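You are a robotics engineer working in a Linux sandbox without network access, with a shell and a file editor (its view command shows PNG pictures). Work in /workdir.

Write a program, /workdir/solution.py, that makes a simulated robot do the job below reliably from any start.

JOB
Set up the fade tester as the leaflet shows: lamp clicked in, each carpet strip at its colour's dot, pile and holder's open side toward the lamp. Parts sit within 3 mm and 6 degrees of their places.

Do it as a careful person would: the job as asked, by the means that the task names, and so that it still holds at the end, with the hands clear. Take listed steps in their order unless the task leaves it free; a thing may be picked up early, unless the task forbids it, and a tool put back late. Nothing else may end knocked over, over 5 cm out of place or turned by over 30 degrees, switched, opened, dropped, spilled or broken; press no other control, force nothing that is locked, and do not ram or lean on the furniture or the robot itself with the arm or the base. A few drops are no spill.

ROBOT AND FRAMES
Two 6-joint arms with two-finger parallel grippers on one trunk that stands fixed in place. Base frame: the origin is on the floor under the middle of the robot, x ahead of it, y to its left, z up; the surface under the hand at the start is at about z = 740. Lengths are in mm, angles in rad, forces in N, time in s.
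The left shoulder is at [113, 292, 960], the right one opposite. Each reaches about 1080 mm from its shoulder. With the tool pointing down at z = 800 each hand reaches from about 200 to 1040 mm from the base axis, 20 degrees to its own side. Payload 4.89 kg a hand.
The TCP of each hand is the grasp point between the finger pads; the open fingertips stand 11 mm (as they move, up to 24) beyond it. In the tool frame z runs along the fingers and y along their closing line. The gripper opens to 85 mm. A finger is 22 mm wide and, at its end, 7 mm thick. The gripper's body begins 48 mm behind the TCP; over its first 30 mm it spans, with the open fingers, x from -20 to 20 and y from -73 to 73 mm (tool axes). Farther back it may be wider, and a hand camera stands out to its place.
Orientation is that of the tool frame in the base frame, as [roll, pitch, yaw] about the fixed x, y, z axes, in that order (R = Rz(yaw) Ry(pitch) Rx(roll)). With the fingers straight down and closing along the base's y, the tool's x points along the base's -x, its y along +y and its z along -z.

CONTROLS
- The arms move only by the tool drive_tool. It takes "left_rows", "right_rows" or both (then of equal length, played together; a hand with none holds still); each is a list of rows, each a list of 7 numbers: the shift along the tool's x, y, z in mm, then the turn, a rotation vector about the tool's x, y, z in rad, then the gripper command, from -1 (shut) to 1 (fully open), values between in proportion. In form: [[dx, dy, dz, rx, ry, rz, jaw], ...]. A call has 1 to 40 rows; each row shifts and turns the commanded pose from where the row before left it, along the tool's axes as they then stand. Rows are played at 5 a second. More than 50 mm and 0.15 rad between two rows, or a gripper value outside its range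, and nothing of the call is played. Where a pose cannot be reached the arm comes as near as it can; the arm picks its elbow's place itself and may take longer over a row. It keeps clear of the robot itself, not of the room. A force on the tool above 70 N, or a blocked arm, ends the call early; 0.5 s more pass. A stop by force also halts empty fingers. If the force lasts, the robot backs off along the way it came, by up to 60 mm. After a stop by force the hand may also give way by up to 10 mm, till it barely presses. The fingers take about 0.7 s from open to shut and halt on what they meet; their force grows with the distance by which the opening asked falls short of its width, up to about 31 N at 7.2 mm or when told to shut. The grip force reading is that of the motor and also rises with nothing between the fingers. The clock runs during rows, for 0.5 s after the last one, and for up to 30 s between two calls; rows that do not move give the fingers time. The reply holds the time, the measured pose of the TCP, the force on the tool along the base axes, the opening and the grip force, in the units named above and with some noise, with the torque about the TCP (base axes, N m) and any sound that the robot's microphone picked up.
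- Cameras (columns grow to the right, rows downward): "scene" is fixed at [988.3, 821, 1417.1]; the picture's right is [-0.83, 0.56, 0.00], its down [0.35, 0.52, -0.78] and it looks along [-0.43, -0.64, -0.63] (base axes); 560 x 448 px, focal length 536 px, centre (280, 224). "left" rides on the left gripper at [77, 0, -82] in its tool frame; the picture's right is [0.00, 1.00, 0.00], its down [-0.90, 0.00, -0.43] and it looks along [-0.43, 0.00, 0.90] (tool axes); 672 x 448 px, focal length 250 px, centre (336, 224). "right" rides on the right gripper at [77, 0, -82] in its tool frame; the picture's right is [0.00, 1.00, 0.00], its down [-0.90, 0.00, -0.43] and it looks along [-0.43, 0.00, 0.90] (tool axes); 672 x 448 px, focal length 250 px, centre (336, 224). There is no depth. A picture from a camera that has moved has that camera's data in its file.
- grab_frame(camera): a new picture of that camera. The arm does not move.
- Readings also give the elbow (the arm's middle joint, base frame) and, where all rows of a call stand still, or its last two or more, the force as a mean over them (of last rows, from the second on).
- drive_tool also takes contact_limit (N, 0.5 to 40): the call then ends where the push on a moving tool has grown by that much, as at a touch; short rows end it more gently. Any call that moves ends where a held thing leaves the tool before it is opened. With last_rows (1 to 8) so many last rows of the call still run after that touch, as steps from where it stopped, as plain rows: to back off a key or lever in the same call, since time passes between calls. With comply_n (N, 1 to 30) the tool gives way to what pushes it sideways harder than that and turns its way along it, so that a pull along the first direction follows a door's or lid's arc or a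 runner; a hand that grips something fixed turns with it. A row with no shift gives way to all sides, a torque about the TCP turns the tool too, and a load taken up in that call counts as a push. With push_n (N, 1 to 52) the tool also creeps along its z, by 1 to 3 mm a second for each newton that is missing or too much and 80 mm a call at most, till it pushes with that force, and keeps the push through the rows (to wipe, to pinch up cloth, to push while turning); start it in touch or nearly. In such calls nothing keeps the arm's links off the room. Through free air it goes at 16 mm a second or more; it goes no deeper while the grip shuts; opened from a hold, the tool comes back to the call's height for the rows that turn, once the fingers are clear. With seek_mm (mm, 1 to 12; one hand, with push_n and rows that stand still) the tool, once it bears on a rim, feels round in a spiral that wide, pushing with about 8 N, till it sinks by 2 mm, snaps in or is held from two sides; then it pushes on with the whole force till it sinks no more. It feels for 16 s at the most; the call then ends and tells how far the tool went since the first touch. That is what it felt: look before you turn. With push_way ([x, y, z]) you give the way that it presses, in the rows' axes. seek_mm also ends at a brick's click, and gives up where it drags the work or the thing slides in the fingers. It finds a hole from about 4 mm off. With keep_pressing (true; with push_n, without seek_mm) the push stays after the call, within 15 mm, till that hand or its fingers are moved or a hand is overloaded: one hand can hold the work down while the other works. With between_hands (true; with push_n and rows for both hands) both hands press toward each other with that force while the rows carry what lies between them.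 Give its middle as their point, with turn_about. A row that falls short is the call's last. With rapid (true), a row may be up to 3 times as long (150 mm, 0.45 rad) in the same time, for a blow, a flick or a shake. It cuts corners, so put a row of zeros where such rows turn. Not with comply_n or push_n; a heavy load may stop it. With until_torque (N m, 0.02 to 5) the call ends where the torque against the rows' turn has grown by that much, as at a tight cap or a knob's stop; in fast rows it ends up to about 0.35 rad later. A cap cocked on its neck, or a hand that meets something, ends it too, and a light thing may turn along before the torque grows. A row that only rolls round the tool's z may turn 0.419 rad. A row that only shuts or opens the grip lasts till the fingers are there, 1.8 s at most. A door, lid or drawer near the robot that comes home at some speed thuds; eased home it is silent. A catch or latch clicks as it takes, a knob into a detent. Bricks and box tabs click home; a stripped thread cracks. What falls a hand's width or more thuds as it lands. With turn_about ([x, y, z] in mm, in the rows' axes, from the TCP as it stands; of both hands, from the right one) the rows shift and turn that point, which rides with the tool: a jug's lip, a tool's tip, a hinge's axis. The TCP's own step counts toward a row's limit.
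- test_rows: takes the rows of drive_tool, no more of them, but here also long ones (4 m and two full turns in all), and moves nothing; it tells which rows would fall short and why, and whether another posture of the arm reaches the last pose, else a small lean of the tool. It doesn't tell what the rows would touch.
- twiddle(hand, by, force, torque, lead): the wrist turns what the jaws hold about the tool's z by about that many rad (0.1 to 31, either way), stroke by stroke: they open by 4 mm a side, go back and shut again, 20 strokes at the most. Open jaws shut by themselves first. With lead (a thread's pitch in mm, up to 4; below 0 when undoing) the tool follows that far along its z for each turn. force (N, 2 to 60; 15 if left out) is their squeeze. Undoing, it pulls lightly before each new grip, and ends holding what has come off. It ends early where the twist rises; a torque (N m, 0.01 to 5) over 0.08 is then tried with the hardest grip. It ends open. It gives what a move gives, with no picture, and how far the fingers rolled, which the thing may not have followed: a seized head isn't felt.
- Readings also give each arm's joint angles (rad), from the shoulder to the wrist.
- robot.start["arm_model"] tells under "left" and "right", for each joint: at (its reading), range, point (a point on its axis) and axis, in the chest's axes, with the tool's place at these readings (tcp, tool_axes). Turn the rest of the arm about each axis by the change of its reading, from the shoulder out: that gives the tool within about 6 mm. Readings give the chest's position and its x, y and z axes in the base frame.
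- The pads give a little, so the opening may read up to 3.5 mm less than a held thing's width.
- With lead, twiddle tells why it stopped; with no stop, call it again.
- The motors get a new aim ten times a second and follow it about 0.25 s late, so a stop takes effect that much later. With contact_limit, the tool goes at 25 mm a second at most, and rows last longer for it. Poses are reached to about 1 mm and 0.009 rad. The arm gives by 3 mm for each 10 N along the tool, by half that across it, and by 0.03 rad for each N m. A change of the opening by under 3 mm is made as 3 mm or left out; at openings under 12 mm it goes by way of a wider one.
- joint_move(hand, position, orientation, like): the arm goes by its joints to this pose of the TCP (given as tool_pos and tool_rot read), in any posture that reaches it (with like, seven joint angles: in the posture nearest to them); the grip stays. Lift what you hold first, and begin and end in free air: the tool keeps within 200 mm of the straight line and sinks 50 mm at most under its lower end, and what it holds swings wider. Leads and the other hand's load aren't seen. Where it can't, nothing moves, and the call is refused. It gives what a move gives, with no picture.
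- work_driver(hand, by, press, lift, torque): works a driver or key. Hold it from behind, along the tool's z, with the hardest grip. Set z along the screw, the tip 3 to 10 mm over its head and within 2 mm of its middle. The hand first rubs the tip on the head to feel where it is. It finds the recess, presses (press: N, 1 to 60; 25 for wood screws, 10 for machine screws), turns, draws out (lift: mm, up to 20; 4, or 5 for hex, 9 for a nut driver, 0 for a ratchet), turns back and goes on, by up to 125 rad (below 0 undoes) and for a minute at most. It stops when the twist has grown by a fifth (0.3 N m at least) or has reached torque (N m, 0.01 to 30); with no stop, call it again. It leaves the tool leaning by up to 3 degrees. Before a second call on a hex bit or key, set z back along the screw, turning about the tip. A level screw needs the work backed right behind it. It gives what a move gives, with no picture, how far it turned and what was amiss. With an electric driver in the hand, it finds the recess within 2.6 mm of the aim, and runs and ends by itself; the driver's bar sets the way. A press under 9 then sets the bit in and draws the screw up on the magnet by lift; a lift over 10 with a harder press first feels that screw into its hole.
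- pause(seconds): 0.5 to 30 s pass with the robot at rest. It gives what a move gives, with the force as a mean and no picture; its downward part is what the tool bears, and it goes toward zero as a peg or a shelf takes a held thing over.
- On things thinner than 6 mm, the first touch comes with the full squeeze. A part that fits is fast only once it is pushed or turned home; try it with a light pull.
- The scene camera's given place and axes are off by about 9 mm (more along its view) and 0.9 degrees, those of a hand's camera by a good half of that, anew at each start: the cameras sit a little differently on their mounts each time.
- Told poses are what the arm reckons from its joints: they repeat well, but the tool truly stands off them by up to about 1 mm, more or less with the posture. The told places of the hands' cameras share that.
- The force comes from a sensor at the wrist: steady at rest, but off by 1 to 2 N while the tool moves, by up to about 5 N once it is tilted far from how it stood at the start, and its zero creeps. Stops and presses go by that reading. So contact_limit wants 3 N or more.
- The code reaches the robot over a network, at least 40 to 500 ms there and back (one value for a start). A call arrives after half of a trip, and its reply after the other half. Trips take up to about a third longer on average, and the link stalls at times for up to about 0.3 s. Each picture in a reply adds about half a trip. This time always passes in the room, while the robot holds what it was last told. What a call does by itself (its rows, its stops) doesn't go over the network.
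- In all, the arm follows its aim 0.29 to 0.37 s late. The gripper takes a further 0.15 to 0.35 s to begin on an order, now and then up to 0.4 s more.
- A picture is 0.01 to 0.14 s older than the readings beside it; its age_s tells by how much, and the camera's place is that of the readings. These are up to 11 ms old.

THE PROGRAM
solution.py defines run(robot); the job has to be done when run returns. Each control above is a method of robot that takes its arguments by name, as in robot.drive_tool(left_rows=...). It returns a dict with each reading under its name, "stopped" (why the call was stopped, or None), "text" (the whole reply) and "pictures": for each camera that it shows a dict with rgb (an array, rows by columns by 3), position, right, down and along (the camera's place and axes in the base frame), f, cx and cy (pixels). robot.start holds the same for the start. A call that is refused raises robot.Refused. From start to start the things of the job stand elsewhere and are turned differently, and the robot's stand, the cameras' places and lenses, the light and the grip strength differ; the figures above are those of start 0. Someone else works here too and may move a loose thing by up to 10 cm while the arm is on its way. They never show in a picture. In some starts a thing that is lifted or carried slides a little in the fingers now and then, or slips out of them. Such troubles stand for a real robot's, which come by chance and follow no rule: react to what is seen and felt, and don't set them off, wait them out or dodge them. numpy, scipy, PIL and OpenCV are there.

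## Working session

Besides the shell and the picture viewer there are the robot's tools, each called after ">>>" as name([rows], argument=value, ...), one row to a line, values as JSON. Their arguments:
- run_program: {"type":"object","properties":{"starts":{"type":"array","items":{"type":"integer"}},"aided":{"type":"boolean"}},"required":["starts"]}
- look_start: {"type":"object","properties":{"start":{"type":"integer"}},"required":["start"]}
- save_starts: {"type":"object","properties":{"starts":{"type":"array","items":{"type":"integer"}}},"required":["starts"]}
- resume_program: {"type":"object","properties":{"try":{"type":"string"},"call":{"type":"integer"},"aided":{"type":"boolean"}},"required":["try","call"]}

Start 0 reads:
time: 0.0
left_tool_pos: [622.1, 507.7, 1019.5]
left_tool_rot: [-3.142, 0.0, 3.142]
left_contact_force: [0.0, 0.0, 0.0]
left_ft_torque: [0.0, 0.0, 0.0]
left_finger_gap: 85.2
left_gripper_force: 0.1
left_joint angles: [-0.393, 0.185, 0.0, 1.686, 1.873, 1.571, -0.393]
left_elbow: [134.9, 444.0, 1378.0]
right_tool_pos: [558.9, -38.3, 997.3]
right_tool_rot: [3.141, 0.0, -3.141]
right_contact_force: [0.0, 0.0, 0.0]
right_ft_torque: [0.0, 0.0, 0.0]
right_finger_gap: 85.2
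right_gripper_force: 0.0
right_joint angles: [0.438, 0.339, 0.0, 1.548, 1.887, 1.571, 0.438]
right_elbow: [185.0, -354.2, 1360.8]
chest position: [0.0, -0.1, 960.0]
chest axes: [[1.0, 0.0, 0.0], [0.0, 1.0, 0.0], [0.0, 0.0, 1.0]]
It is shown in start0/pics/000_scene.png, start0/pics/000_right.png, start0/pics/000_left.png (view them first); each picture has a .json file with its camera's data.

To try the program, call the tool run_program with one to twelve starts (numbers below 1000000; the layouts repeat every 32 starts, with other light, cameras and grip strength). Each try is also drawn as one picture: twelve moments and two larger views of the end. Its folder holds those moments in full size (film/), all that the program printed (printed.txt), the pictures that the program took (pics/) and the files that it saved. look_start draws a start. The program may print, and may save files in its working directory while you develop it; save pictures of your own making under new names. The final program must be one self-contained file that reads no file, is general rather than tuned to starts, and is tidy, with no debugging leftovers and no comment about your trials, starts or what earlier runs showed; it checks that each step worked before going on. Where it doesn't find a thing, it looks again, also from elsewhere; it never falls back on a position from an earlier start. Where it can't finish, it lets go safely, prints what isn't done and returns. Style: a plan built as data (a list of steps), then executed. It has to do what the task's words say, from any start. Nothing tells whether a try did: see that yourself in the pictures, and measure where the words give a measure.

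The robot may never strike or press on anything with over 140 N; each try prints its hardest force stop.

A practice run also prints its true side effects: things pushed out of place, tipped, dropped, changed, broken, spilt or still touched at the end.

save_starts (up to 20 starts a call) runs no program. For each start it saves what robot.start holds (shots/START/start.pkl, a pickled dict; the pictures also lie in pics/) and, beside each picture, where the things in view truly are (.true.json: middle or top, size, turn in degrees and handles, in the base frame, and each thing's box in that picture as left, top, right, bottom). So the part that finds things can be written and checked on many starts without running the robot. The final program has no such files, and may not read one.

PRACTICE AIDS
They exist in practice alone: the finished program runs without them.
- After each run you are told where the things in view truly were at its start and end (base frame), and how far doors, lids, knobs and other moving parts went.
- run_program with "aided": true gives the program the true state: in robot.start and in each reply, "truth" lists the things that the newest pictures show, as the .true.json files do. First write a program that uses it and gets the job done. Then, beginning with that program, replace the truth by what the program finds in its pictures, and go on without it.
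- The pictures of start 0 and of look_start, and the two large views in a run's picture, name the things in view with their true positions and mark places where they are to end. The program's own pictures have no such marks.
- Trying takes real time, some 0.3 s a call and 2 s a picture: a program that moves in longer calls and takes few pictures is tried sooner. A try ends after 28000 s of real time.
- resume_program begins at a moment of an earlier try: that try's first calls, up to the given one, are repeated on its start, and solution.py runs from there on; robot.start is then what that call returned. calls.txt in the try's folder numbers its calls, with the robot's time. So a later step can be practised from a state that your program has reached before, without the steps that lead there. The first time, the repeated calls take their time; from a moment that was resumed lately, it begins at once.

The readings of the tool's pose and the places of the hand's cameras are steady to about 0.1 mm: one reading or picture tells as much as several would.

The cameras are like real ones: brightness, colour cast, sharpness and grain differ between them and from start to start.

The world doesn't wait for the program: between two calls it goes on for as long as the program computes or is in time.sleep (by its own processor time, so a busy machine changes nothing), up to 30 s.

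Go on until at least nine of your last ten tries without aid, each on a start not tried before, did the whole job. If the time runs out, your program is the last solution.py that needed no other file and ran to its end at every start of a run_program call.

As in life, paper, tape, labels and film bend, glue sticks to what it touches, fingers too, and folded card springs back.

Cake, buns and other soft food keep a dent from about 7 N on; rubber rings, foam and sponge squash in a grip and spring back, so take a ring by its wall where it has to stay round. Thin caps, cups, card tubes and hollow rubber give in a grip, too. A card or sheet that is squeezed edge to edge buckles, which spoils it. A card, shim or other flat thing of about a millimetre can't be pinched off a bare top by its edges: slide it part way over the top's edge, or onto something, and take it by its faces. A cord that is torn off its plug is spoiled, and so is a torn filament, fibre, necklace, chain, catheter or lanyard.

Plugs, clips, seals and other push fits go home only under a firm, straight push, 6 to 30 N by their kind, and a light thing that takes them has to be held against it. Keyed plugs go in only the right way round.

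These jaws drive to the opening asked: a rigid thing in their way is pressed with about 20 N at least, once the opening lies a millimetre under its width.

```bash
cd /workdir && ls -laR . | head -50 && for f in start0/pics/*.json; do echo $f; cat $f; echo; done; nproc; free -g; python3 --version
```

```text
.:
total 16
drwxr-xr-x  4 agent agent 4096 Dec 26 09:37 .
drwxr-xr-x 22 root  root  4096 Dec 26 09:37 ..
drwxr-xr-x  2 agent agent 4096 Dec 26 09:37 pics
drwxr-xr-x  3 agent agent 4096 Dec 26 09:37 start0

./pics:
total 8
drwxr-xr-x 2 agent agent 4096 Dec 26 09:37 .
drwxr-xr-x 4 agent agent 4096 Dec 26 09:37 ..

./start0:
total 12
drwxr-xr-x 3 agent agent 4096 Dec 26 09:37 .
drwxr-xr-x 4 agent agent 4096 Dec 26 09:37 ..
drwxr-xr-x 2 agent agent 4096 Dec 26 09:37 pics

./start0/pics:
total 1188
drwxr-xr-x 2 agent agent   4096 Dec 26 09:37 .
drwxr-xr-x 3 agent agent   4096 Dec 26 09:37 ..
-rw-r--r-- 1 agent agent    193 Jan  1  1970 000_left.json
-rw-r--r-- 1 agent agent 421864 Jan  1  1970 000_left.png
-rw-r--r-- 1 agent agent    194 Jan  1  1970 000_right.json
-rw-r--r-- 1 agent agent 370422 Jan  1  1970 000_right.png
-rw-r--r-- 1 agent agent    195 Jan  1  1970 000_scene.json
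-rw-r--r-- 1 agent agent 400737 Jan  1  1970 000_scene.png
start0/pics/000_left.json
{"position": [545.6, 508.7, 1101.1], "right": [-0.0007, 1.0, -0.0002], "down": [0.9026, 0.0007, 0.4305], "along": [0.4305, 0.0001, -0.9026], "f": 249.9, "cx": 336.0, "cy": 224.0, "age_s": 0.09}
start0/pics/000_right.json
{"position": [481.2, -39.2, 1079.0], "right": [-0.0008, 1.0, -0.001], "down": [0.9027, 0.0011, 0.4303], "along": [0.4303, -0.0006, -0.9027], "f": 249.9, "cx": 336.0, "cy": 224.0, "age_s": 0.091}
start0/pics/000_scene.json
{"position": [988.3, 821.0, 1417.1], "right": [-0.8304, 0.5571, 0.0], "down": [0.3514, 0.5237, -0.776], "along": [-0.4323, -0.6444, -0.6307], "f": 536.2, "cx": 280.0, "cy": 224.0, "age_s": 0.081}
2
               total        used        free      shared  buff/cache   available
Mem:               3           0           3           0           0           3
Swap:              0           0           0
Python 3.13.15
```

View /workdir/start0/pics/000_scene.png

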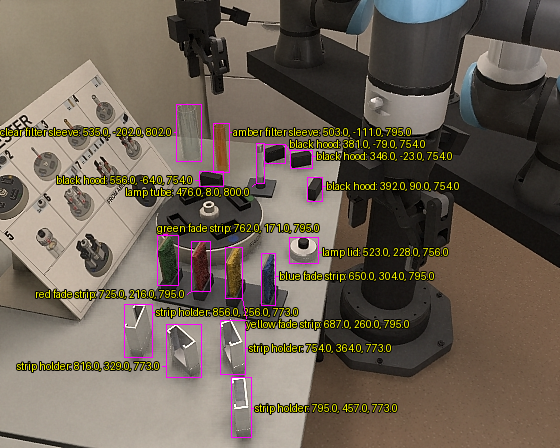

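View /workdir/start0/pics/000_right.png

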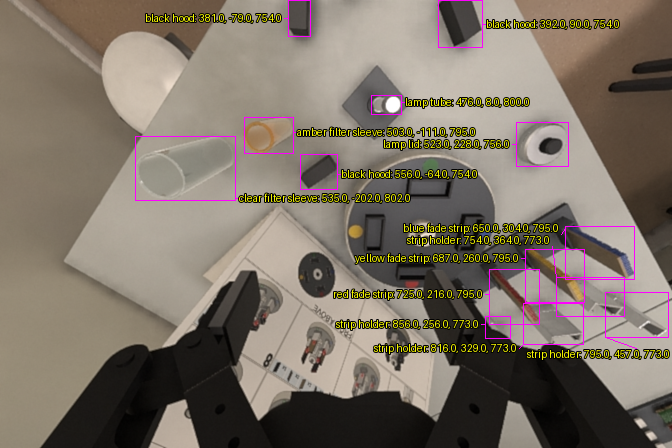

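View /workdir/start0/pics/000_left.png

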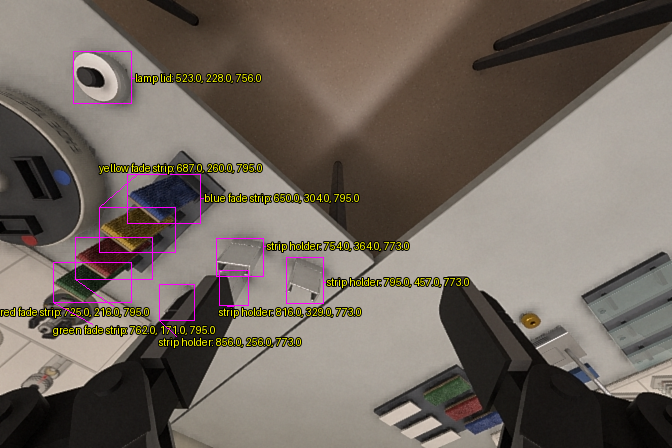

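>>> save_starts(starts=[0,1,2,3,4,5,6,7,8,9,10,11,12,13,14,15])

```text
shots/0: start.pkl, pics/000_scene.true.json, pics/000_right.true.json, pics/000_left.true.json
shots/1: start.pkl, pics/000_scene.true.json, pics/000_right.true.json, pics/000_left.true.json
shots/2: start.pkl, pics/000_scene.true.json, pics/000_right.true.json, pics/000_left.true.json
shots/3: start.pkl, pics/000_scene.true.json, pics/000_right.true.json, pics/000_left.true.json
shots/4: start.pkl, pics/000_scene.true.json, pics/000_right.true.json, pics/000_left.true.json
shots/5: start.pkl, pics/000_scene.true.json, pics/000_right.true.json, pics/000_left.true.json
shots/6: start.pkl, pics/000_scene.true.json, pics/000_right.true.json, pics/000_left.true.json
shots/7: start.pkl, pics/000_scene.true.json, pics/000_right.true.json, pics/000_left.true.json
shots/8: start.pkl, pics/000_scene.true.json, pics/000_right.true.json, pics/000_left.true.json
shots/9: start.pkl, pics/000_scene.true.json, pics/000_right.true.json, pics/000_left.true.json
shots/10: start.pkl, pics/000_scene.true.json, pics/000_right.true.json, pics/000_left.true.json
shots/11: start.pkl, pics/000_scene.true.json, pics/000_right.true.json, pics/000_left.true.json
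shots/12: start.pkl, pics/000_scene.true.json, pics/000_right.true.json, pics/000_left.true.json
shots/13: start.pkl, pics/000_scene.true.json, pics/000_right.true.json, pics/000_left.true.json
shots/14: start.pkl, pics/000_scene.true.json, pics/000_right.true.json, pics/000_left.true.json
shots/15: start.pkl, pics/000_scene.true.json, pics/000_right.true.json, pics/000_left.true.json
```

>>> look_start(start=1)

```text
time: 0.0
left_tool_pos: [687.8, 353.4, 1046.7]
left_tool_rot: [3.142, 0.0, -3.141]
left_contact_force: [0.0, 0.0, 0.0]
left_ft_torque: [0.0, 0.0, 0.0]
left_finger_gap: 85.3
left_gripper_force: 0.2
left_joint angles: [-0.108, 0.316, 0.0, 1.447, 1.765, 1.571, -0.108]
left_elbow: [192.1, 427.0, 1364.1]
right_tool_pos: [591.1, -262.6, 1069.1]
right_tool_rot: [3.14, 0.0, -3.142]
right_contact_force: [0.0, 0.0, 0.0]
right_ft_torque: [0.0, 0.0, 0.0]
right_finger_gap: 85.3
right_gripper_force: 0.0
right_joint angles: [0.044, 0.122, 0.0, 1.63, 1.752, 1.569, 0.044]
right_elbow: [110.9, -410.8, 1382.0]
chest position: [0.0, -0.1, 960.0]
chest axes: [[1.0, 0.0, 0.0], [0.0, 1.0, 0.0], [0.0, 0.0, 1.0]]
pictures: runs/002_start1/pics/000_scene.png, runs/002_start1/pics/000_right.png, runs/002_start1/pics/000_left.png
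```

```bash
cd /workdir && ls -R shots/0 runs; cat shots/0/pics/000_scene.true.json; echo; python3 -c "
import pickle
s=pickle.load(open('shots/0/start.pkl','rb'))
for k,v in s.items():
    if k=='pictures':
        for c,p in v.items(): print(c,{a:(b.shape if a=='rgb' else b) for a,b in p.items()})
    else: print(k,':',v)
"; python3 -c "import cv2,scipy,numpy;print(cv2.__version__,scipy.__version__,numpy.__version__)"; pip list 2>/dev/null; which gcc g++ cc
```

```text
runs:
002_start1

runs/002_start1:
pics

runs/002_start1/pics:
000_left.json
000_left.png
000_right.json
000_right.png
000_scene.json
000_scene.png

shots/0:
pics
start.pkl

shots/0/pics:
000_left.json
000_left.png
000_left.true.json
000_right.json
000_right.png
000_right.true.json
000_scene.json
000_scene.png
000_scene.true.json
{"time_s": 0.0, "things": [{"name": "strip holder", "centre": [795.0, 457.0, 773.0], "size": [46.0, 18.0, 66.0], "yaw": 64.0, "tilt": 0, "foot_top_z": [740.0, 806.0], "box": [231, 377, 251, 437]}, {"name": "red fade strip", "centre": [725.0, 216.0, 795.0], "size": [39.0, 11.0, 95.0], "yaw": -140.0, "tilt": 0, "foot_top_z": [748.0, 843.0], "box": [191, 241, 210, 291]}, {"name": "black hood", "centre": [381.0, -79.0, 754.0], "size": [46.0, 18.0, 29.0], "yaw": -4.0, "tilt": 0, "foot_top_z": [740.0, 769.0], "box": [264, 144, 285, 163]}, {"name": "strip holder", "centre": [754.0, 364.0, 773.0], "size": [46.0, 18.0, 66.0], "yaw": 80.0, "tilt": 0, "foot_top_z": [740.0, 806.0], "box": [220, 320, 245, 374]}, {"name": "blue fade strip", "centre": [650.0, 304.0, 795.0], "size": [39.0, 11.0, 95.0], "yaw": -140.0, "tilt": 0, "foot_top_z": [748.0, 843.0], "box": [261, 253, 275, 305]}, {"name": "black hood", "centre": [346.0, -23.0, 754.0], "size": [46.0, 18.0, 29.0], "yaw": 163.0, "tilt": 0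, "foot_top_z": [740.0, 769.0], "box": [290, 150, 312, 168]}, {"name": "strip holder", "centre": [816.0, 329.0, 773.0], "size": [46.0, 18.0, 66.0], "yaw": 101.0, "tilt": 0, "foot_top_z": [740.0, 806.0], "box": [166, 324, 201, 377]}, {"name": "green fade strip", "centre": [762.0, 171.0, 795.0], "size": [39.0, 11.0, 95.0], "yaw": -140.0, "tilt": 0, "foot_top_z": [748.0, 843.0], "box": [157, 235, 178, 285]}, {"name": "black hood", "centre": [556.0, -64.0, 754.0], "size": [46.0, 18.0, 29.0], "yaw": -55.0, "tilt": 0, "foot_top_z": [740.0, 769.0], "box": [199, 171, 223, 186]}, {"name": "strip holder", "centre": [856.0, 256.0, 773.0], "size": [46.0, 18.0, 66.0], "yaw": 48.0, "tilt": 0, "foot_top_z": [740.0, 806.0], "box": [124, 304, 152, 357]}, {"name": "yellow fade strip", "centre": [687.0, 260.0, 795.0], "size": [39.0, 11.0, 95.0], "yaw": -140.0, "tilt": 0, "foot_top_z": [748.0, 843.0], "box": [225, 247, 242, 298]}, {"name": "black hood", "centre": [392.0, 90.0, 754.0], "size": [46.0, 18.0, 29.0], "yaw": -146.0, "tilt": 0, "foot_top_z": [740.0, 769.0], "box": [307, 177, 322, 201]}, {"name": "amber filter sleeve", "centre": [503.0, -111.0, 795.0], "size": [27.0, 27.0, 110.0], "yaw": -146.0, "tilt": 0, "foot_top_z": [740.0, 850.0], "box": [213, 123, 229, 172]}, {"name": "clear filter sleeve", "centre": [535.0, -202.0, 802.0], "size": [44.0, 44.0, 125.0], "yaw": 27.0, "tilt": 0, "foot_top_z": [740.0, 865.0], "box": [176, 104, 201, 161]}, {"name": "lamp lid", "centre": [523.0, 228.0, 756.0], "size": [52.0, 52.0, 32.0], "yaw": -12.0, "tilt": 0, "foot_top_z": [740.0, 772.0], "box": [289, 237, 318, 263]}, {"name": "lamp tube", "centre": [476.0, 8.0, 800.0], "size": [15.0, 15.0, 103.0], "yaw": -134.0, "tilt": 0, "foot_top_z": [748.0, 851.0], "box": [256, 143, 264, 183]}]}
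stopped : None
text : time: 0.0
left_tool_pos: [622.1, 507.7, 1019.5]
left_tool_rot: [-3.142, 0.0, 3.142]
left_contact_force: [0.0, 0.0, 0.0]
left_ft_torque: [0.0, 0.0, 0.0]
left_finger_gap: 85.2
left_gripper_force: 0.1
left_joint angles: [-0.393, 0.185, 0.0, 1.686, 1.873, 1.571, -0.393]
left_elbow: [134.9, 444.0, 1378.0]
right_tool_pos: [558.9, -38.3, 997.3]
right_tool_rot: [3.141, 0.0, -3.141]
right_contact_force: [0.0, 0.0, 0.0]
right_ft_torque: [0.0, 0.0, 0.0]
right_finger_gap: 85.2
right_gripper_force: 0.0
right_joint angles: [0.438, 0.339, 0.0, 1.548, 1.887, 1.571, 0.438]
right_elbow: [185.0, -354.2, 1360.8]
chest position: [0.0, -0.1, 960.0]
chest axes: [[1.0, 0.0, 0.0], [0.0, 1.0, 0.0], [0.0, 0.0, 1.0]]
time : 0.0
left_tool_pos : [622.1, 507.7, 1019.5]
left_tool_rot : [-3.142, 0.0, 3.142]
left_contact_force : [0.0, 0.0, 0.0]
left_ft_torque : [0.0, 0.0, 0.0]
left_finger_gap : 85.2
left_gripper_force : 0.1
left_joint angles : [-0.393, 0.185, 0.0, 1.686, 1.873, 1.571, -0.393]
left_elbow : [134.9, 444.0, 1378.0]
right_tool_pos : [558.9, -38.3, 997.3]
right_tool_rot : [3.141, 0.0, -3.141]
right_contact_force : [0.0, 0.0, 0.0]
right_ft_torque : [0.0, 0.0, 0.0]
right_finger_gap : 85.2
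right_gripper_force : 0.0
right_joint angles : [0.438, 0.339, 0.0, 1.548, 1.887, 1.571, 0.438]
right_elbow : [185.0, -354.2, 1360.8]
chest position : [0.0, -0.1, 960.0]
chest axes : [[1.0, 0.0, 0.0], [0.0, 1.0, 0.0], [0.0, 0.0, 1.0]]
scene {'position': array([ 988.3,  821. , 1417.1]), 'right': array([-0.8304,  0.5571,  0.    ]), 'down': array([ 0.3514,  0.5237, -0.776 ]), 'along': array([-0.4323, -0.6444, -0.6307]), 'f': 536.2, 'cx': 280.0, 'cy': 224.0, 'age_s': 0.081, 'rgb': (448, 560, 3)}
right {'position': array([ 481.2,  -39.2, 1079. ]), 'right': array([-8.e-04,  1.e+00, -1.e-03]), 'down': array([0.9027, 0.0011, 0.4303]), 'along': array([ 4.303e-01, -6.000e-04, -9.027e-01]), 'f': 249.9, 'cx': 336.0, 'cy': 224.0, 'age_s': 0.091, 'rgb': (448, 672, 3)}
left {'position': array([ 545.6,  508.7, 1101.1]), 'right': array([-7.e-04,  1.e+00, -2.e-04]), 'down': array([9.026e-01, 7.000e-04, 4.305e-01]), 'along': array([ 4.305e-01,  1.000e-04, -9.026e-01]), 'f': 249.9, 'cx': 336.0, 'cy': 224.0, 'age_s': 0.09, 'rgb': (448, 672, 3)}
arm_model : {'left': {'at': [-0.39235, 0.1857, 0.0, 1.68616, 1.87256, 1.57097, -0.39218], 'range': [[-2.96706, 2.96706], [-1.65806, 1.95477], [0.0, 0.0], [0.03491, 2.86234], [-1.15192, 4.76475], [-2.96706, 2.96706], [-3.05433, 3.05433]], 'point': [[60.0, 420.0, 0.0], [112.8, 292.5, 0.0], [112.8, 292.5, 0.0], [135.2, 443.5, 417.7], [481.1, 586.7, 301.4], [529.7, 469.3, 301.4], [622.1, 507.6, 201.5]], 'axis': [[0.0, 0.0, -1.0], [-0.3824, 0.924, 0.0], [0.0, 0.0, 0.0], [-0.3824, 0.924, 0.0], [0.3824, -0.924, 0.0], [0.924, 0.3824, 0.0006], [-0.0005, -0.0004, 1.0]], 'slides': [False, False, False, False, False, False, False], 'tcp': [622.2, 507.7, 59.4], 'tool_axes': [[-1.0, -0.0002, -0.0005], [-0.0002, 1.0, 0.0004], [0.0005, 0.0004, -1.0]]}, 'right': {'at':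 [0.43808, 0.33859, 0.0, 1.54793, 1.88653, 1.57097, 0.43773], 'range': [[-2.96706, 2.96706], [-1.65806, 1.95477], [0.0, 0.0], [0.03491, 2.86234], [-1.15192, 4.76475], [-2.96706, 2.96706], [-3.05433, 3.05433]], 'point': [[60.0, -420.0, 0.0], [1.5, -295.0, 0.0], [1.5, -295.0, 0.0], [184.9, -353.8, 400.9], [522.3, -195.7, 279.1], [468.5, -80.7, 279.1], [559.0, -38.3, 179.1]], 'axis': [[0.0, 0.0, 1.0], [-0.4242, 0.9056, 0.0], [0.0, 0.0, 0.0], [-0.4242, 0.9056, 0.0], [0.4242, -0.9056, 0.0], [-0.9056, -0.4242, 0.0001], [0.0, -0.0001, -1.0]], 'slides': [False, False, False, False, False, False, False], 'tcp': [559.0, -38.3, 37.1], 'tool_axes': [[-1.0, -0.0003, 0.0], [-0.0003, 1.0, -0.0001], [0.0, -0.0001, -1.0]]}}
4.12.0 1.16.1 2.3.5which: no gcc in (/usr/local/sbin:/usr/local/bin:/usr/sbin:/usr/bin:/sbin:/bin)
which: no g++ in (/usr/local/sbin:/usr/local/bin:/usr/sbin:/usr/bin:/sbin:/bin)
which: no cc in (/usr/local/sbin:/usr/local/bin:/usr/sbin:/usr/bin:/sbin:/bin)
```

View /workdir/runs/002_start1/pics/000_scene.png

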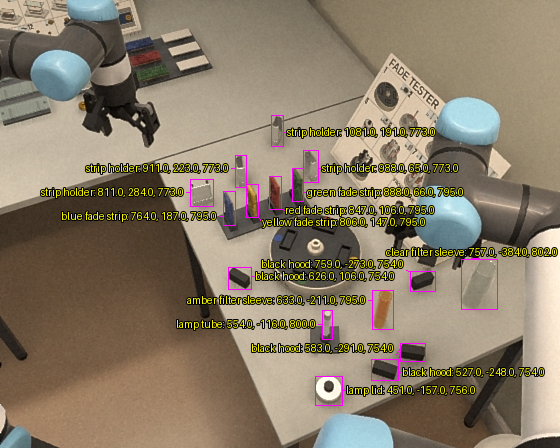

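```bash
cd /workdir && mkdir -p view && cat > mont.py <<'E'
import sys,cv2,numpy as np
def mont(files,cols,out,scale=1.0):
    ims=[cv2.imread(f) if isinstance(f,str) else f for f in files]
    ims=[cv2.resize(i,None,fx=scale,fy=scale,interpolation=cv2.INTER_AREA if scale<1 else cv2.INTER_CUBIC) for i in ims]
    h=max(i.shape[0] for i in ims);w=max(i.shape[1] for i in ims)
    rows=(len(ims)+cols-1)//cols
    M=np.zeros((rows*h,cols*w,3),np.uint8)
    for k,i in enumerate(ims):
        M[k//cols*h:k//cols*h+i.shape[0],k%cols*w:k%cols*w+i.shape[1]]=i
    cv2.imwrite(out,M)
if __name__=='__main__':
    mont(sys.argv[4:],int(sys.argv[2]),sys.argv[1],float(sys.argv[3]))
E
python3 mont.py view/m1.png 3 1 shots/{0,1,2,3,4,5,6,7,8}/pics/000_scene.png
```

```text
(no output)
```

View /workdir/view/m1.png

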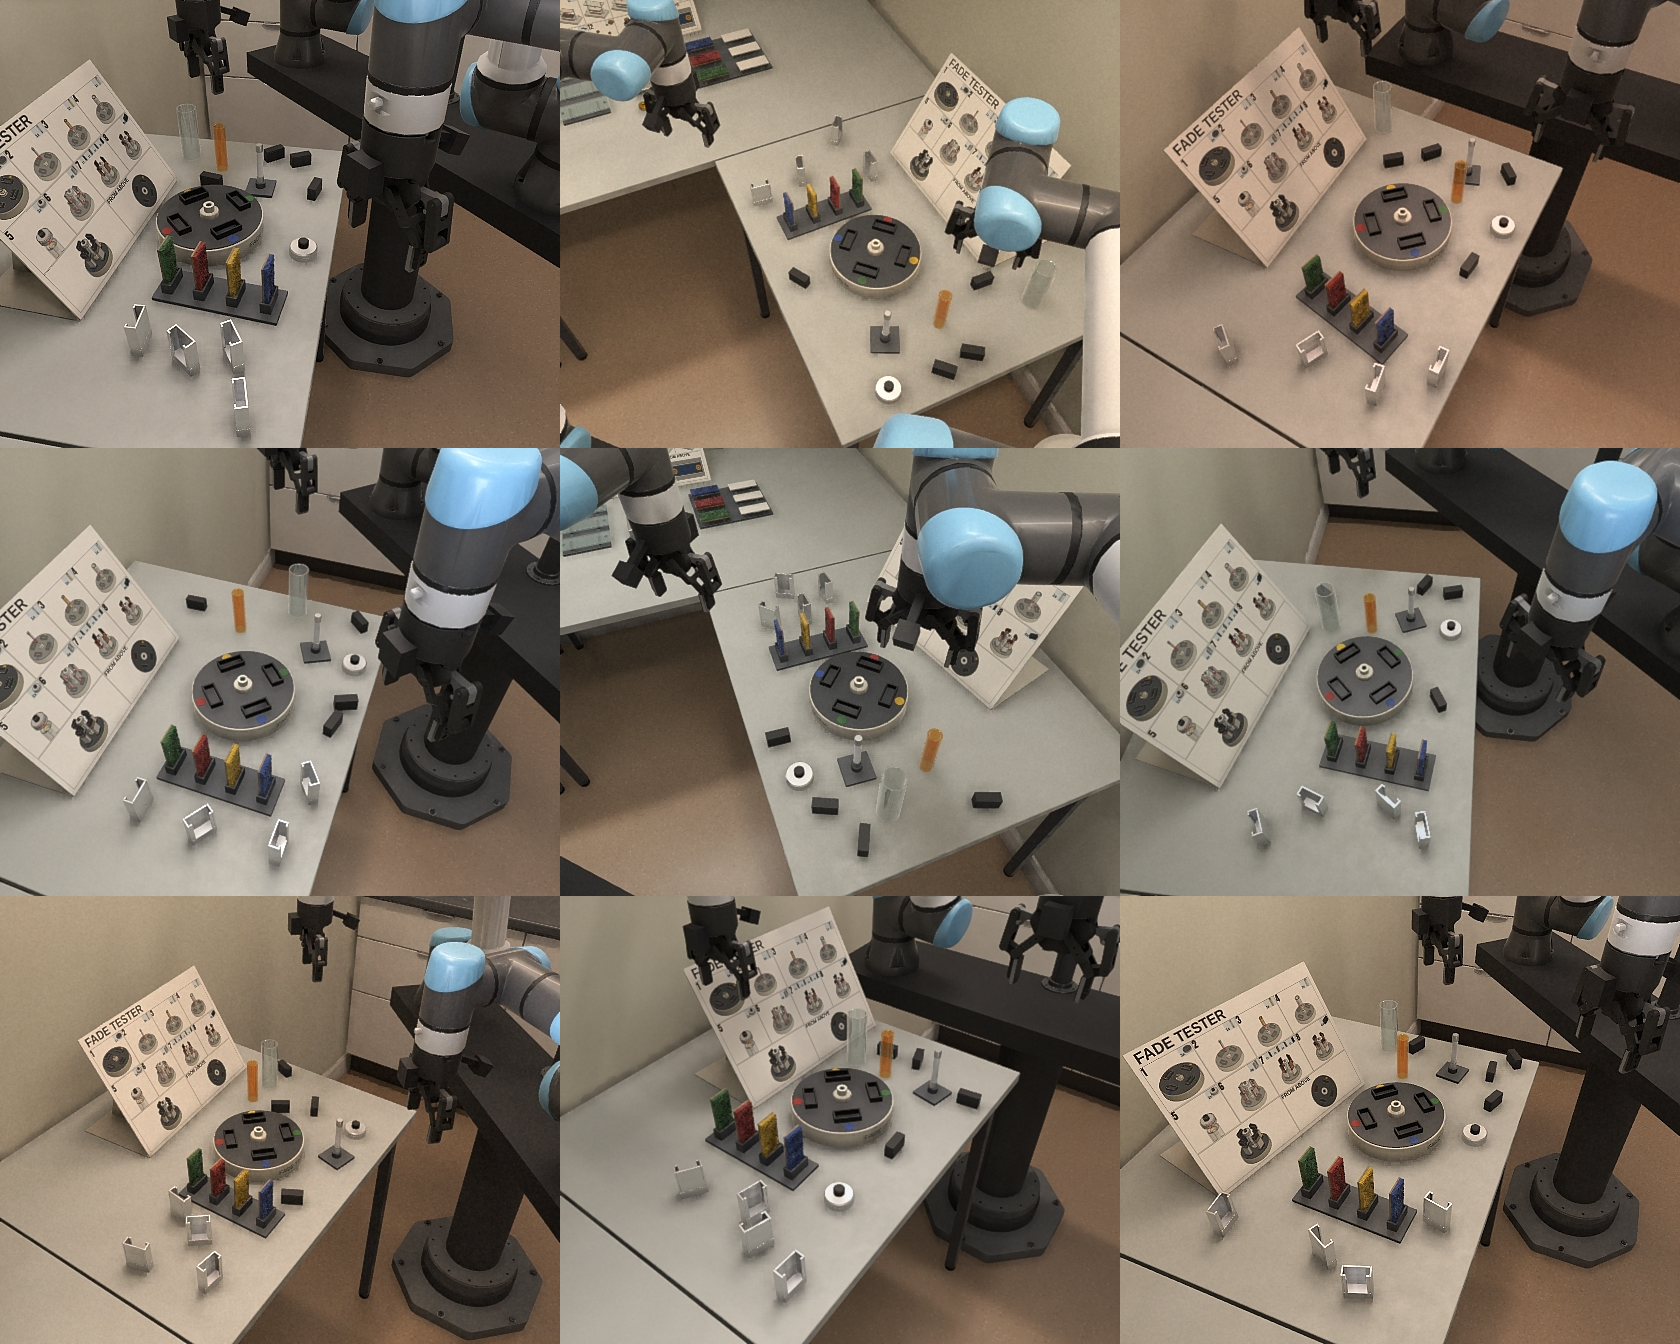

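>>> save_starts(starts=[16,17,18,19,20,21,22,23])

```text
shots/16: start.pkl, pics/000_scene.true.json, pics/000_right.true.json, pics/000_left.true.json
shots/17: start.pkl, pics/000_scene.true.json, pics/000_right.true.json, pics/000_left.true.json
shots/18: start.pkl, pics/000_scene.true.json, pics/000_right.true.json, pics/000_left.true.json
shots/19: start.pkl, pics/000_scene.true.json, pics/000_right.true.json, pics/000_left.true.json
shots/20: start.pkl, pics/000_scene.true.json, pics/000_right.true.json, pics/000_left.true.json
shots/21: start.pkl, pics/000_scene.true.json, pics/000_right.true.json, pics/000_left.true.json
shots/22: start.pkl, pics/000_scene.true.json, pics/000_right.true.json, pics/000_left.true.json
shots/23: start.pkl, pics/000_scene.true.json, pics/000_right.true.json, pics/000_left.true.json
```

```bash
cd /workdir && cat > tab.py <<'E'
import json,glob,pickle,numpy as np
for s in range(24):
    st=pickle.load(open(f'shots/{s}/start.pkl','rb'))
    T={}
    for c in ['scene','left','right']:
        for t in json.load(open(f'shots/{s}/pics/000_{c}.true.json'))['things']:
            T[(t['name'],tuple(t['centre']))]=t
    sc=st['pictures']['scene']
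    print('START',s,'L',st['left_tool_pos'],'R',st['right_tool_pos'],'scene',sc['position'],sc['f'],st['pictures']['left']['f'],st['pictures']['right']['f'],st['chest position'],len(T))
    out=[]
    for k in sorted(T):
        t=T[k]; out.append('%s(%d,%d,%d;%d)'%(t['name'].replace(' fade strip','').replace('strip holder','H').replace('black hood','B').replace(' filter sleeve',''),*t['centre'],t['yaw']))
    if s<10: print('   ',' '.join(out))
E
python3 tab.py; python3 mont.py view/m2.png 3 1 shots/{9,10,11,12,13,14,15,16,17}/pics/000_scene.png
```

```text
START 0 L [622.1, 507.7, 1019.5] R [558.9, -38.3, 997.3] scene [ 988.3  821.  1417.1] 536.2 249.9 249.9 [0.0, -0.1, 960.0] 16
    amber(503,-111,795;-146) B(346,-23,754;163) B(381,-79,754;-4) B(392,90,754;-146) B(556,-64,754;-55) blue(650,304,795;-140) clear(535,-202,802;27) green(762,171,795;-140) lamp lid(523,228,756;-12) lamp tube(476,8,800;-134) red(725,216,795;-140) H(754,364,773;80) H(795,457,773;64) H(816,329,773;101) H(856,256,773;48) yellow(687,260,795;-140)
START 1 L [687.8, 353.4, 1046.7] R [591.1, -262.6, 1069.1] scene [ -28.9 -247.2 1862.3] 600.6 249.9 249.9 [0.0, -0.1, 960.0] 16
    amber(633,-211,795;-121) B(527,-248,754;-90) B(583,-291,754;100) B(626,106,754;-104) B(759,-273,754;-47) blue(764,187,795;-134) clear(757,-384,802;46) green(888,66,795;-134) lamp lid(451,-157,756;142) lamp tube(554,-116,800;-161) red(847,106,795;-134) H(811,284,773;129) H(911,223,773;-151) H(988,65,773;-133) H(1081,191,773;6) yellow(806,147,795;-134)
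START 2 L [556.5, 66.4, 1078.2] R [493.2, -378.7, 1074.3] scene [1194.   135.4 1630.7] 523.3 249.9 249.9 [0.1, -0.0, 960.0] 16
    amber(462,-132,795;-152) B(347,-57,754;44) B(370,-243,754;-36) B(436,-310,754;133) B(620,-31,754;174) blue(840,-97,795;170) clear(334,-395,802;111) green(810,-268,795;170) lamp lid(492,-11,756;23) lamp tube(384,-142,800;-159) red(820,-211,795;170) H(849,11,773;3) H(926,-195,773;156) H(927,-66,773;11) H(993,-333,773;56) yellow(830,-154,795;170)
START 3 L [619.6, 359.0, 1087.6] R [550.3, -107.4, 1102.3] scene [ 912.5  620.8 1543.4] 511.9 249.9 249.9 [0.1, 0.1, 960.1] 16
    amber(629,-196,795;-123) B(377,-85,754;90) B(526,107,754;158) B(575,141,754;-149) B(694,-312,754;-42) blue(752,217,795;-135) clear(483,-193,802;-84) green(875,94,795;-135) lamp lid(455,21,756;-126) lamp tube(509,-54,800;-108) red(834,135,795;-135) H(682,246,773;81) H(776,319,773;-135) H(877,237,773;-169) H(955,150,773;45) yellow(793,176,795;-135)
START 4 L [533.6, 296.5, 1043.0] R [554.3, -83.3, 1063.4] scene [  98.2 -161.9 1534.1] 461.4 249.9 249.9 [0.0, -0.0, 960.1] 16
    amber(574,-139,795;-153) B(390,-84,754;-162) B(418,0,754;-70) B(510,144,754;130) B(543,-259,754;-67) blue(711,244,795;-137) clear(460,-103,802;49) green(831,118,795;-137) lamp lid(455,69,756;44) lamp tube(514,-21,800;-140) red(791,160,795;-137) H(792,317,773;88) H(847,253,773;-131) H(905,338,773;-73) H(940,240,773;-128) yellow(751,202,795;-137)
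START 5 L [578.7, 356.9, 1085.2] R [537.0, -160.1, 1085.5] scene [ 959.1  541.8 1650.2] 493.1 249.9 249.9 [0.2, 0.2, 959.9] 16
    amber(566,-77,795;-98) B(350,-36,754;-27) B(388,-98,754;17) B(576,172,754;-106) B(598,-223,754;99) blue(702,268,795;-141) clear(635,-146,802;40) green(810,131,795;-141) lamp lid(428,45,756;-120) lamp tube(479,-39,800;-110) red(774,177,795;-141) H(780,363,773;62) H(796,286,773;-82) H(904,200,773;115) H(1004,180,773;72) yellow(738,222,795;-141)
START 6 L [475.8, 378.8, 1041.5] R [550.8, -104.7, 1098.9] scene [ 880.7 1115.2 1680.7] 615.4 249.9 249.9 [-0.0, -0.2, 960.1] 16
    amber(683,-127,795;-106) B(540,-50,754;-108) B(579,-227,754;110) B(624,-65,754;169) B(663,243,754;164) blue(727,289,795;-133) clear(629,-183,802;124) green(853,169,795;-133) lamp lid(466,50,756;-41) lamp tube(534,129,800;-148) red(811,209,795;-133) H(854,416,773;-141) H(863,314,773;174) H(892,240,773;-52) H(979,351,773;-30) yellow(769,249,795;-133)
START 7 L [547.6, 119.8, 1102.0] R [690.9, -385.7, 1006.6] scene [1264.6  296.9 1458.6] 531.3 249.9 249.9 [-0.1, 0.1, 959.9] 16
    amber(437,-196,795;179) B(358,-158,754;-162) B(369,-234,754;99) B(421,-1,754;-82) B(629,-52,754;-178) blue(783,-163,795;-179) clear(430,-279,802;-105) green(785,-337,795;-179) lamp lid(787,-65,756;-179) lamp tube(435,-78,800;170) red(785,-279,795;-179) H(897,-157,773;166) H(922,-280,773;-32) H(940,-109,773;-17) H(966,-20,773;176) yellow(784,-221,795;-179)
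START 8 L [501.8, 363.8, 1075.6] R [557.9, -48.7, 1018.0] scene [1000.   792.6 1487.8] 504.8 249.9 249.9 [-0.1, -0.1, 960.0] 16
    amber(621,-85,795;-154) B(352,-21,754;83) B(428,0,754;50) B(478,94,754;25) B(546,-171,754;-158) blue(797,303,795;-138) clear(606,-206,802;-77) green(914,175,795;-138) lamp lid(566,167,756;-99) lamp tube(508,-45,800;-144) red(875,218,795;-138) H(734,331,773;-59) H(904,402,773;154) H(936,321,773;-72) H(1077,190,773;-132) yellow(836,261,795;-138)
START 9 L [691.9, 339.6, 1035.2] R [520.4, -208.5, 1028.5] scene [ 974.5  530.5 1602.8] 470.2 249.9 249.9 [0.1, 0.1, 960.3] 16
    amber(666,-182,795;-120) B(439,20,754;113) B(479,-105,754;28) B(593,-207,754;-29) B(743,-171,754;103) blue(748,192,795;-136) clear(558,87,802;118) green(868,67,795;-136) lamp lid(421,-73,756;-137) lamp tube(547,-69,800;-140) red(828,108,795;-136) H(848,230,773;-118) H(908,291,773;-37) H(930,114,773;-68) H(956,242,773;-88) yellow(788,150,795;-136)
START 10 L [551.6, 312.0, 1065.4] R [542.6, -141.3, 994.6] scene [ 988.7 1056.2 1634.7] 615.4 249.9 249.9 [-0.1, -0.2, 960.0] 16
START 11 L [547.8, 117.8, 1071.3] R [584.1, -471.1, 1016.6] scene [-261.1  237.1 1666.2] 615.4 249.9 249.9 [-0.0, -0.1, 960.0] 16
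START 12 L [681.4, 337.1, 1013.3] R [569.4, -166.5, 1085.7] scene [ 969.9  896.4 1741.2] 615.4 249.9 249.9 [-0.1, -0.1, 960.0] 16
START 13 L [546.1, 381.4, 1047.4] R [550.7, -103.5, 1087.8] scene [ 827.9  723.7 1588.7] 447.9 249.9 249.9 [0.1, -0.0, 960.1] 16
START 14 L [545.3, 268.4, 1026.0] R [546.3, -126.8, 1022.3] scene [ 914.6  640.3 1569.1] 470.1 249.9 249.9 [-0.1, -0.1, 960.1] 16
START 15 L [588.0, 495.8, 1006.5] R [560.0, -18.4, 1008.3] scene [ 719.8  694.6 1614.1] 585.5 249.9 249.9 [0.2, 0.1, 960.1] 16
START 16 L [594.6, 265.4, 1040.2] R [578.8, -224.4, 1042.8] scene [1044.3  537.8 1591.9] 479.6 249.9 249.9 [-0.0, -0.1, 960.1] 16
START 17 L [619.0, 423.9, 1094.7] R [557.2, -62.1, 1082.4] scene [ 926.2 1013.3 1731.5] 615.4 249.9 249.9 [-0.1, -0.0, 960.0] 16
START 18 L [535.8, 336.0, 1042.0] R [552.5, -94.8, 1003.7] scene [ 886.1  634.6 1625. ] 550.1 249.9 249.9 [-0.1, 0.0, 960.0] 16
START 19 L [539.4, 431.4, 1079.4] R [547.6, -118.7, 1016.9] scene [  78.8  142.6 1642.9] 491.9 249.9 249.9 [0.0, 0.3, 960.0] 16
START 20 L [553.4, 87.6, 1041.1] R [474.8, -422.8, 1061.9] scene [1484.6  434.2 1684.3] 615.4 249.9 249.9 [0.0, -0.0, 959.8] 16
START 21 L [599.1, 324.1, 1066.2] R [605.2, -186.1, 998.8] scene [1126.5  864.  1706.1] 615.4 249.9 249.9 [0.1, -0.2, 960.1] 16
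START 22 L [544.3, 465.2, 998.6] R [551.4, -103.2, 1029.3] scene [ 779.6  844.1 1396.7] 574.2 249.9 249.9 [0.0, -0.0, 960.0] 16
START 23 L [618.5, 480.0, 1050.0] R [559.2, -40.9, 1010.4] scene [ 905.4  738.8 1538.5] 527.9 249.9 249.9 [0.2, -0.1, 960.0] 16
```

View /workdir/view/m2.png

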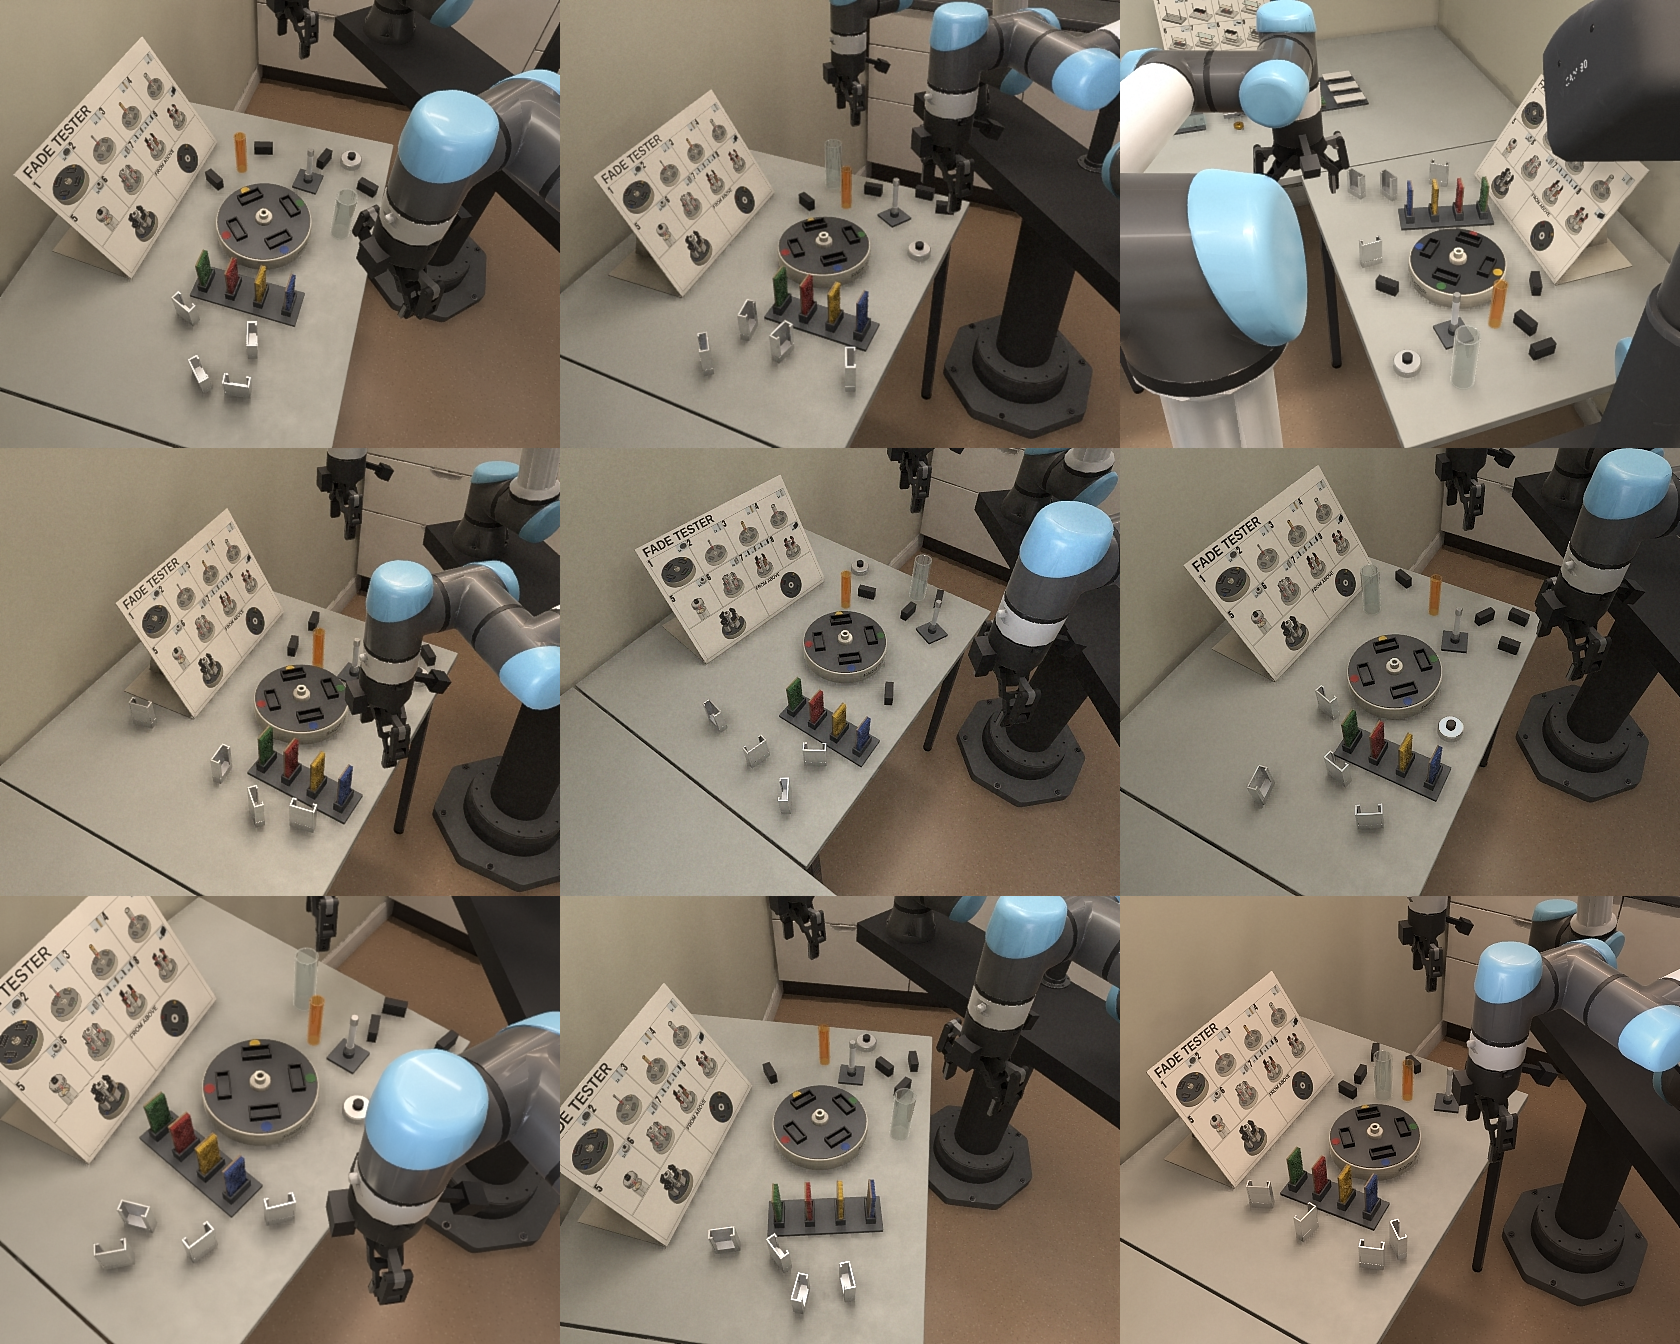

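```bash
cd /workdir && cat > t1.py <<'E'
import pickle,numpy as np
st=pickle.load(open('shots/0/start.pkl','rb'))
def ray(c,u,v):
    d=c['along']+c['right']*(u-c['cx'])/c['f']+c['down']*(v-c['cy'])/c['f']; return c['position'],d/np.linalg.norm(d)
def onz(c,u,v,z):
    o,d=ray(c,u,v); return o+d*(z-o[2])/d[2]
c=st['pictures']['scene']
a=onz(c,178,185,740);b=onz(c,82,318,740);print(a,b,np.linalg.norm(a-b))
e=(b-a)/np.linalg.norm(b-a)
o,d=ray(c,91,60); t=((a-o)@e)/(d@e); top=o+d*t; print(top,np.linalg.norm(top-a), np.degrees(np.arcsin((top-a)[2]/np.linalg.norm(top-a))))
print('tester',onz(c,208,207,780),onz(st['pictures']['right'],421,232,780))
E
python3 t1.py
```

```text
[ 634.6994138  -108.66989335  740.        ] [931.73004431 151.34428117 740.        ] 394.7588712281024
[ 731.51483783 -219.26827322 1008.29028807] 305.916502717509 61.28315657417577
tester [639.38464159  47.55212876 780.        ] [635.50588771  74.97497182 780.        ]
```

```bash
cd /workdir && cat > lib0.py <<'E'
import numpy as np, pickle, math
from scipy.spatial.transform import Rotation as Rot
def pose(r,h):
    return np.array(r[h+'_tool_pos'],float),Rot.from_euler('xyz',r[h+'_tool_rot']).as_matrix()
def rows_to(p0,R0,p1,R1,jaw,step=45,ang=0.14,nmin=1):
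    rv=Rot.from_matrix(R0.T@R1).as_rotvec()
    n=max(nmin,int(math.ceil(np.linalg.norm(p1-p0)/step)),int(math.ceil(np.linalg.norm(rv)/ang)))
    rows=[];R=R0;dR=Rot.from_rotvec(rv/n).as_matrix()
    for i in range(n):
        rows.append([*map(float,R.T@(p1-p0)/n),*map(float,rv/n),float(jaw)]);R=R@dR
    return rows
def down(yaw):
    # tool x along azimuth yaw
    x=np.array([math.cos(yaw),math.sin(yaw),0]);z=np.array([0,0,-1.]);return np.column_stack([x,np.cross(z,x),z])
CAM=np.array([77,0,-82.])
CAMR=np.column_stack([[0,1,0],[-0.9026,0,-0.4305],[-0.4305,0,0.9026]])
def campose(pos,along,dn):
    along=along/np.linalg.norm(along);dn=dn-along*(dn@along);dn/=np.linalg.norm(dn)
    C=np.column_stack([np.cross(dn,along),dn,along]);R=C@CAMR.T
    R=Rot.from_matrix(R).as_matrix()
    return pos-R@CAM,R
class Ex:
    def __init__(s,robot):
        s.r=robot;s.last=robot.start;s.jaw={'left':1,'right':1};s.pics=[]
    def go(s,h,p,R=None,jaw=None,**kw):
        p0,R0=pose(s.last,h)
        if R is None:R=R0
        if jaw is not None:s.jaw[h]=jaw
        rows=rows_to(p0,R0,np.array(p,float),R,s.jaw[h],kw.pop('step',45),nmin=kw.pop('nmin',1))
        while rows:
            s.last=s.r.drive_tool(**{h+'_rows':rows[:40]},**kw);rows=rows[40:]
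            if s.last['stopped']:print('STOP',s.last['stopped']);break
        return s.last
    def grab(s,c):
        r=s.r.grab_frame(camera=c);s.pics.append((c,r));return r
    def save(s,n='pics.pkl'):pickle.dump(s.pics,open(n,'wb'))
E
cat > ex1.py <<'E'
def run(robot):
    e=Ex(robot)
    a=np.array([634.7,-108.7+20,740]);b=np.array([931.7,151.3+20,740]);up=np.array([96.8,-110.6,268.3])
    n=np.cross(b-a,up);n/=np.linalg.norm(n)
    if n[2]<0:n=-n
    print(n)
    r=e.go('right',[558,-38,1080],jaw=1);print(r['text']);print(r.keys(),r['pictures'].keys())
    for (s,t,d) in [(0.5,0.5,260),(0.15,0.75,170),(0.4,0.75,170),(0.62,0.75,170),(0.85,0.75,170),(0.85,0.5,170),(0.62,0.5,170),(0.4,0.5,170),(0.15,0.5,170),(0.3,0.25,190),(0.65,0.25,190)]:
        c=a+s*(b-a)+t*up
        nn=n+np.array([0,0,0.2 if t>0.3 else 0.5]);nn/=np.linalg.norm(nn)
        p,R=campose(c+nn*d,-nn,up)
        e.go('right',p,R)
        r=e.grab('right')
    print(r['text'])
    e.save()
E
cat lib0.py ex1.py > solution.py
```

```text
(no output)
```

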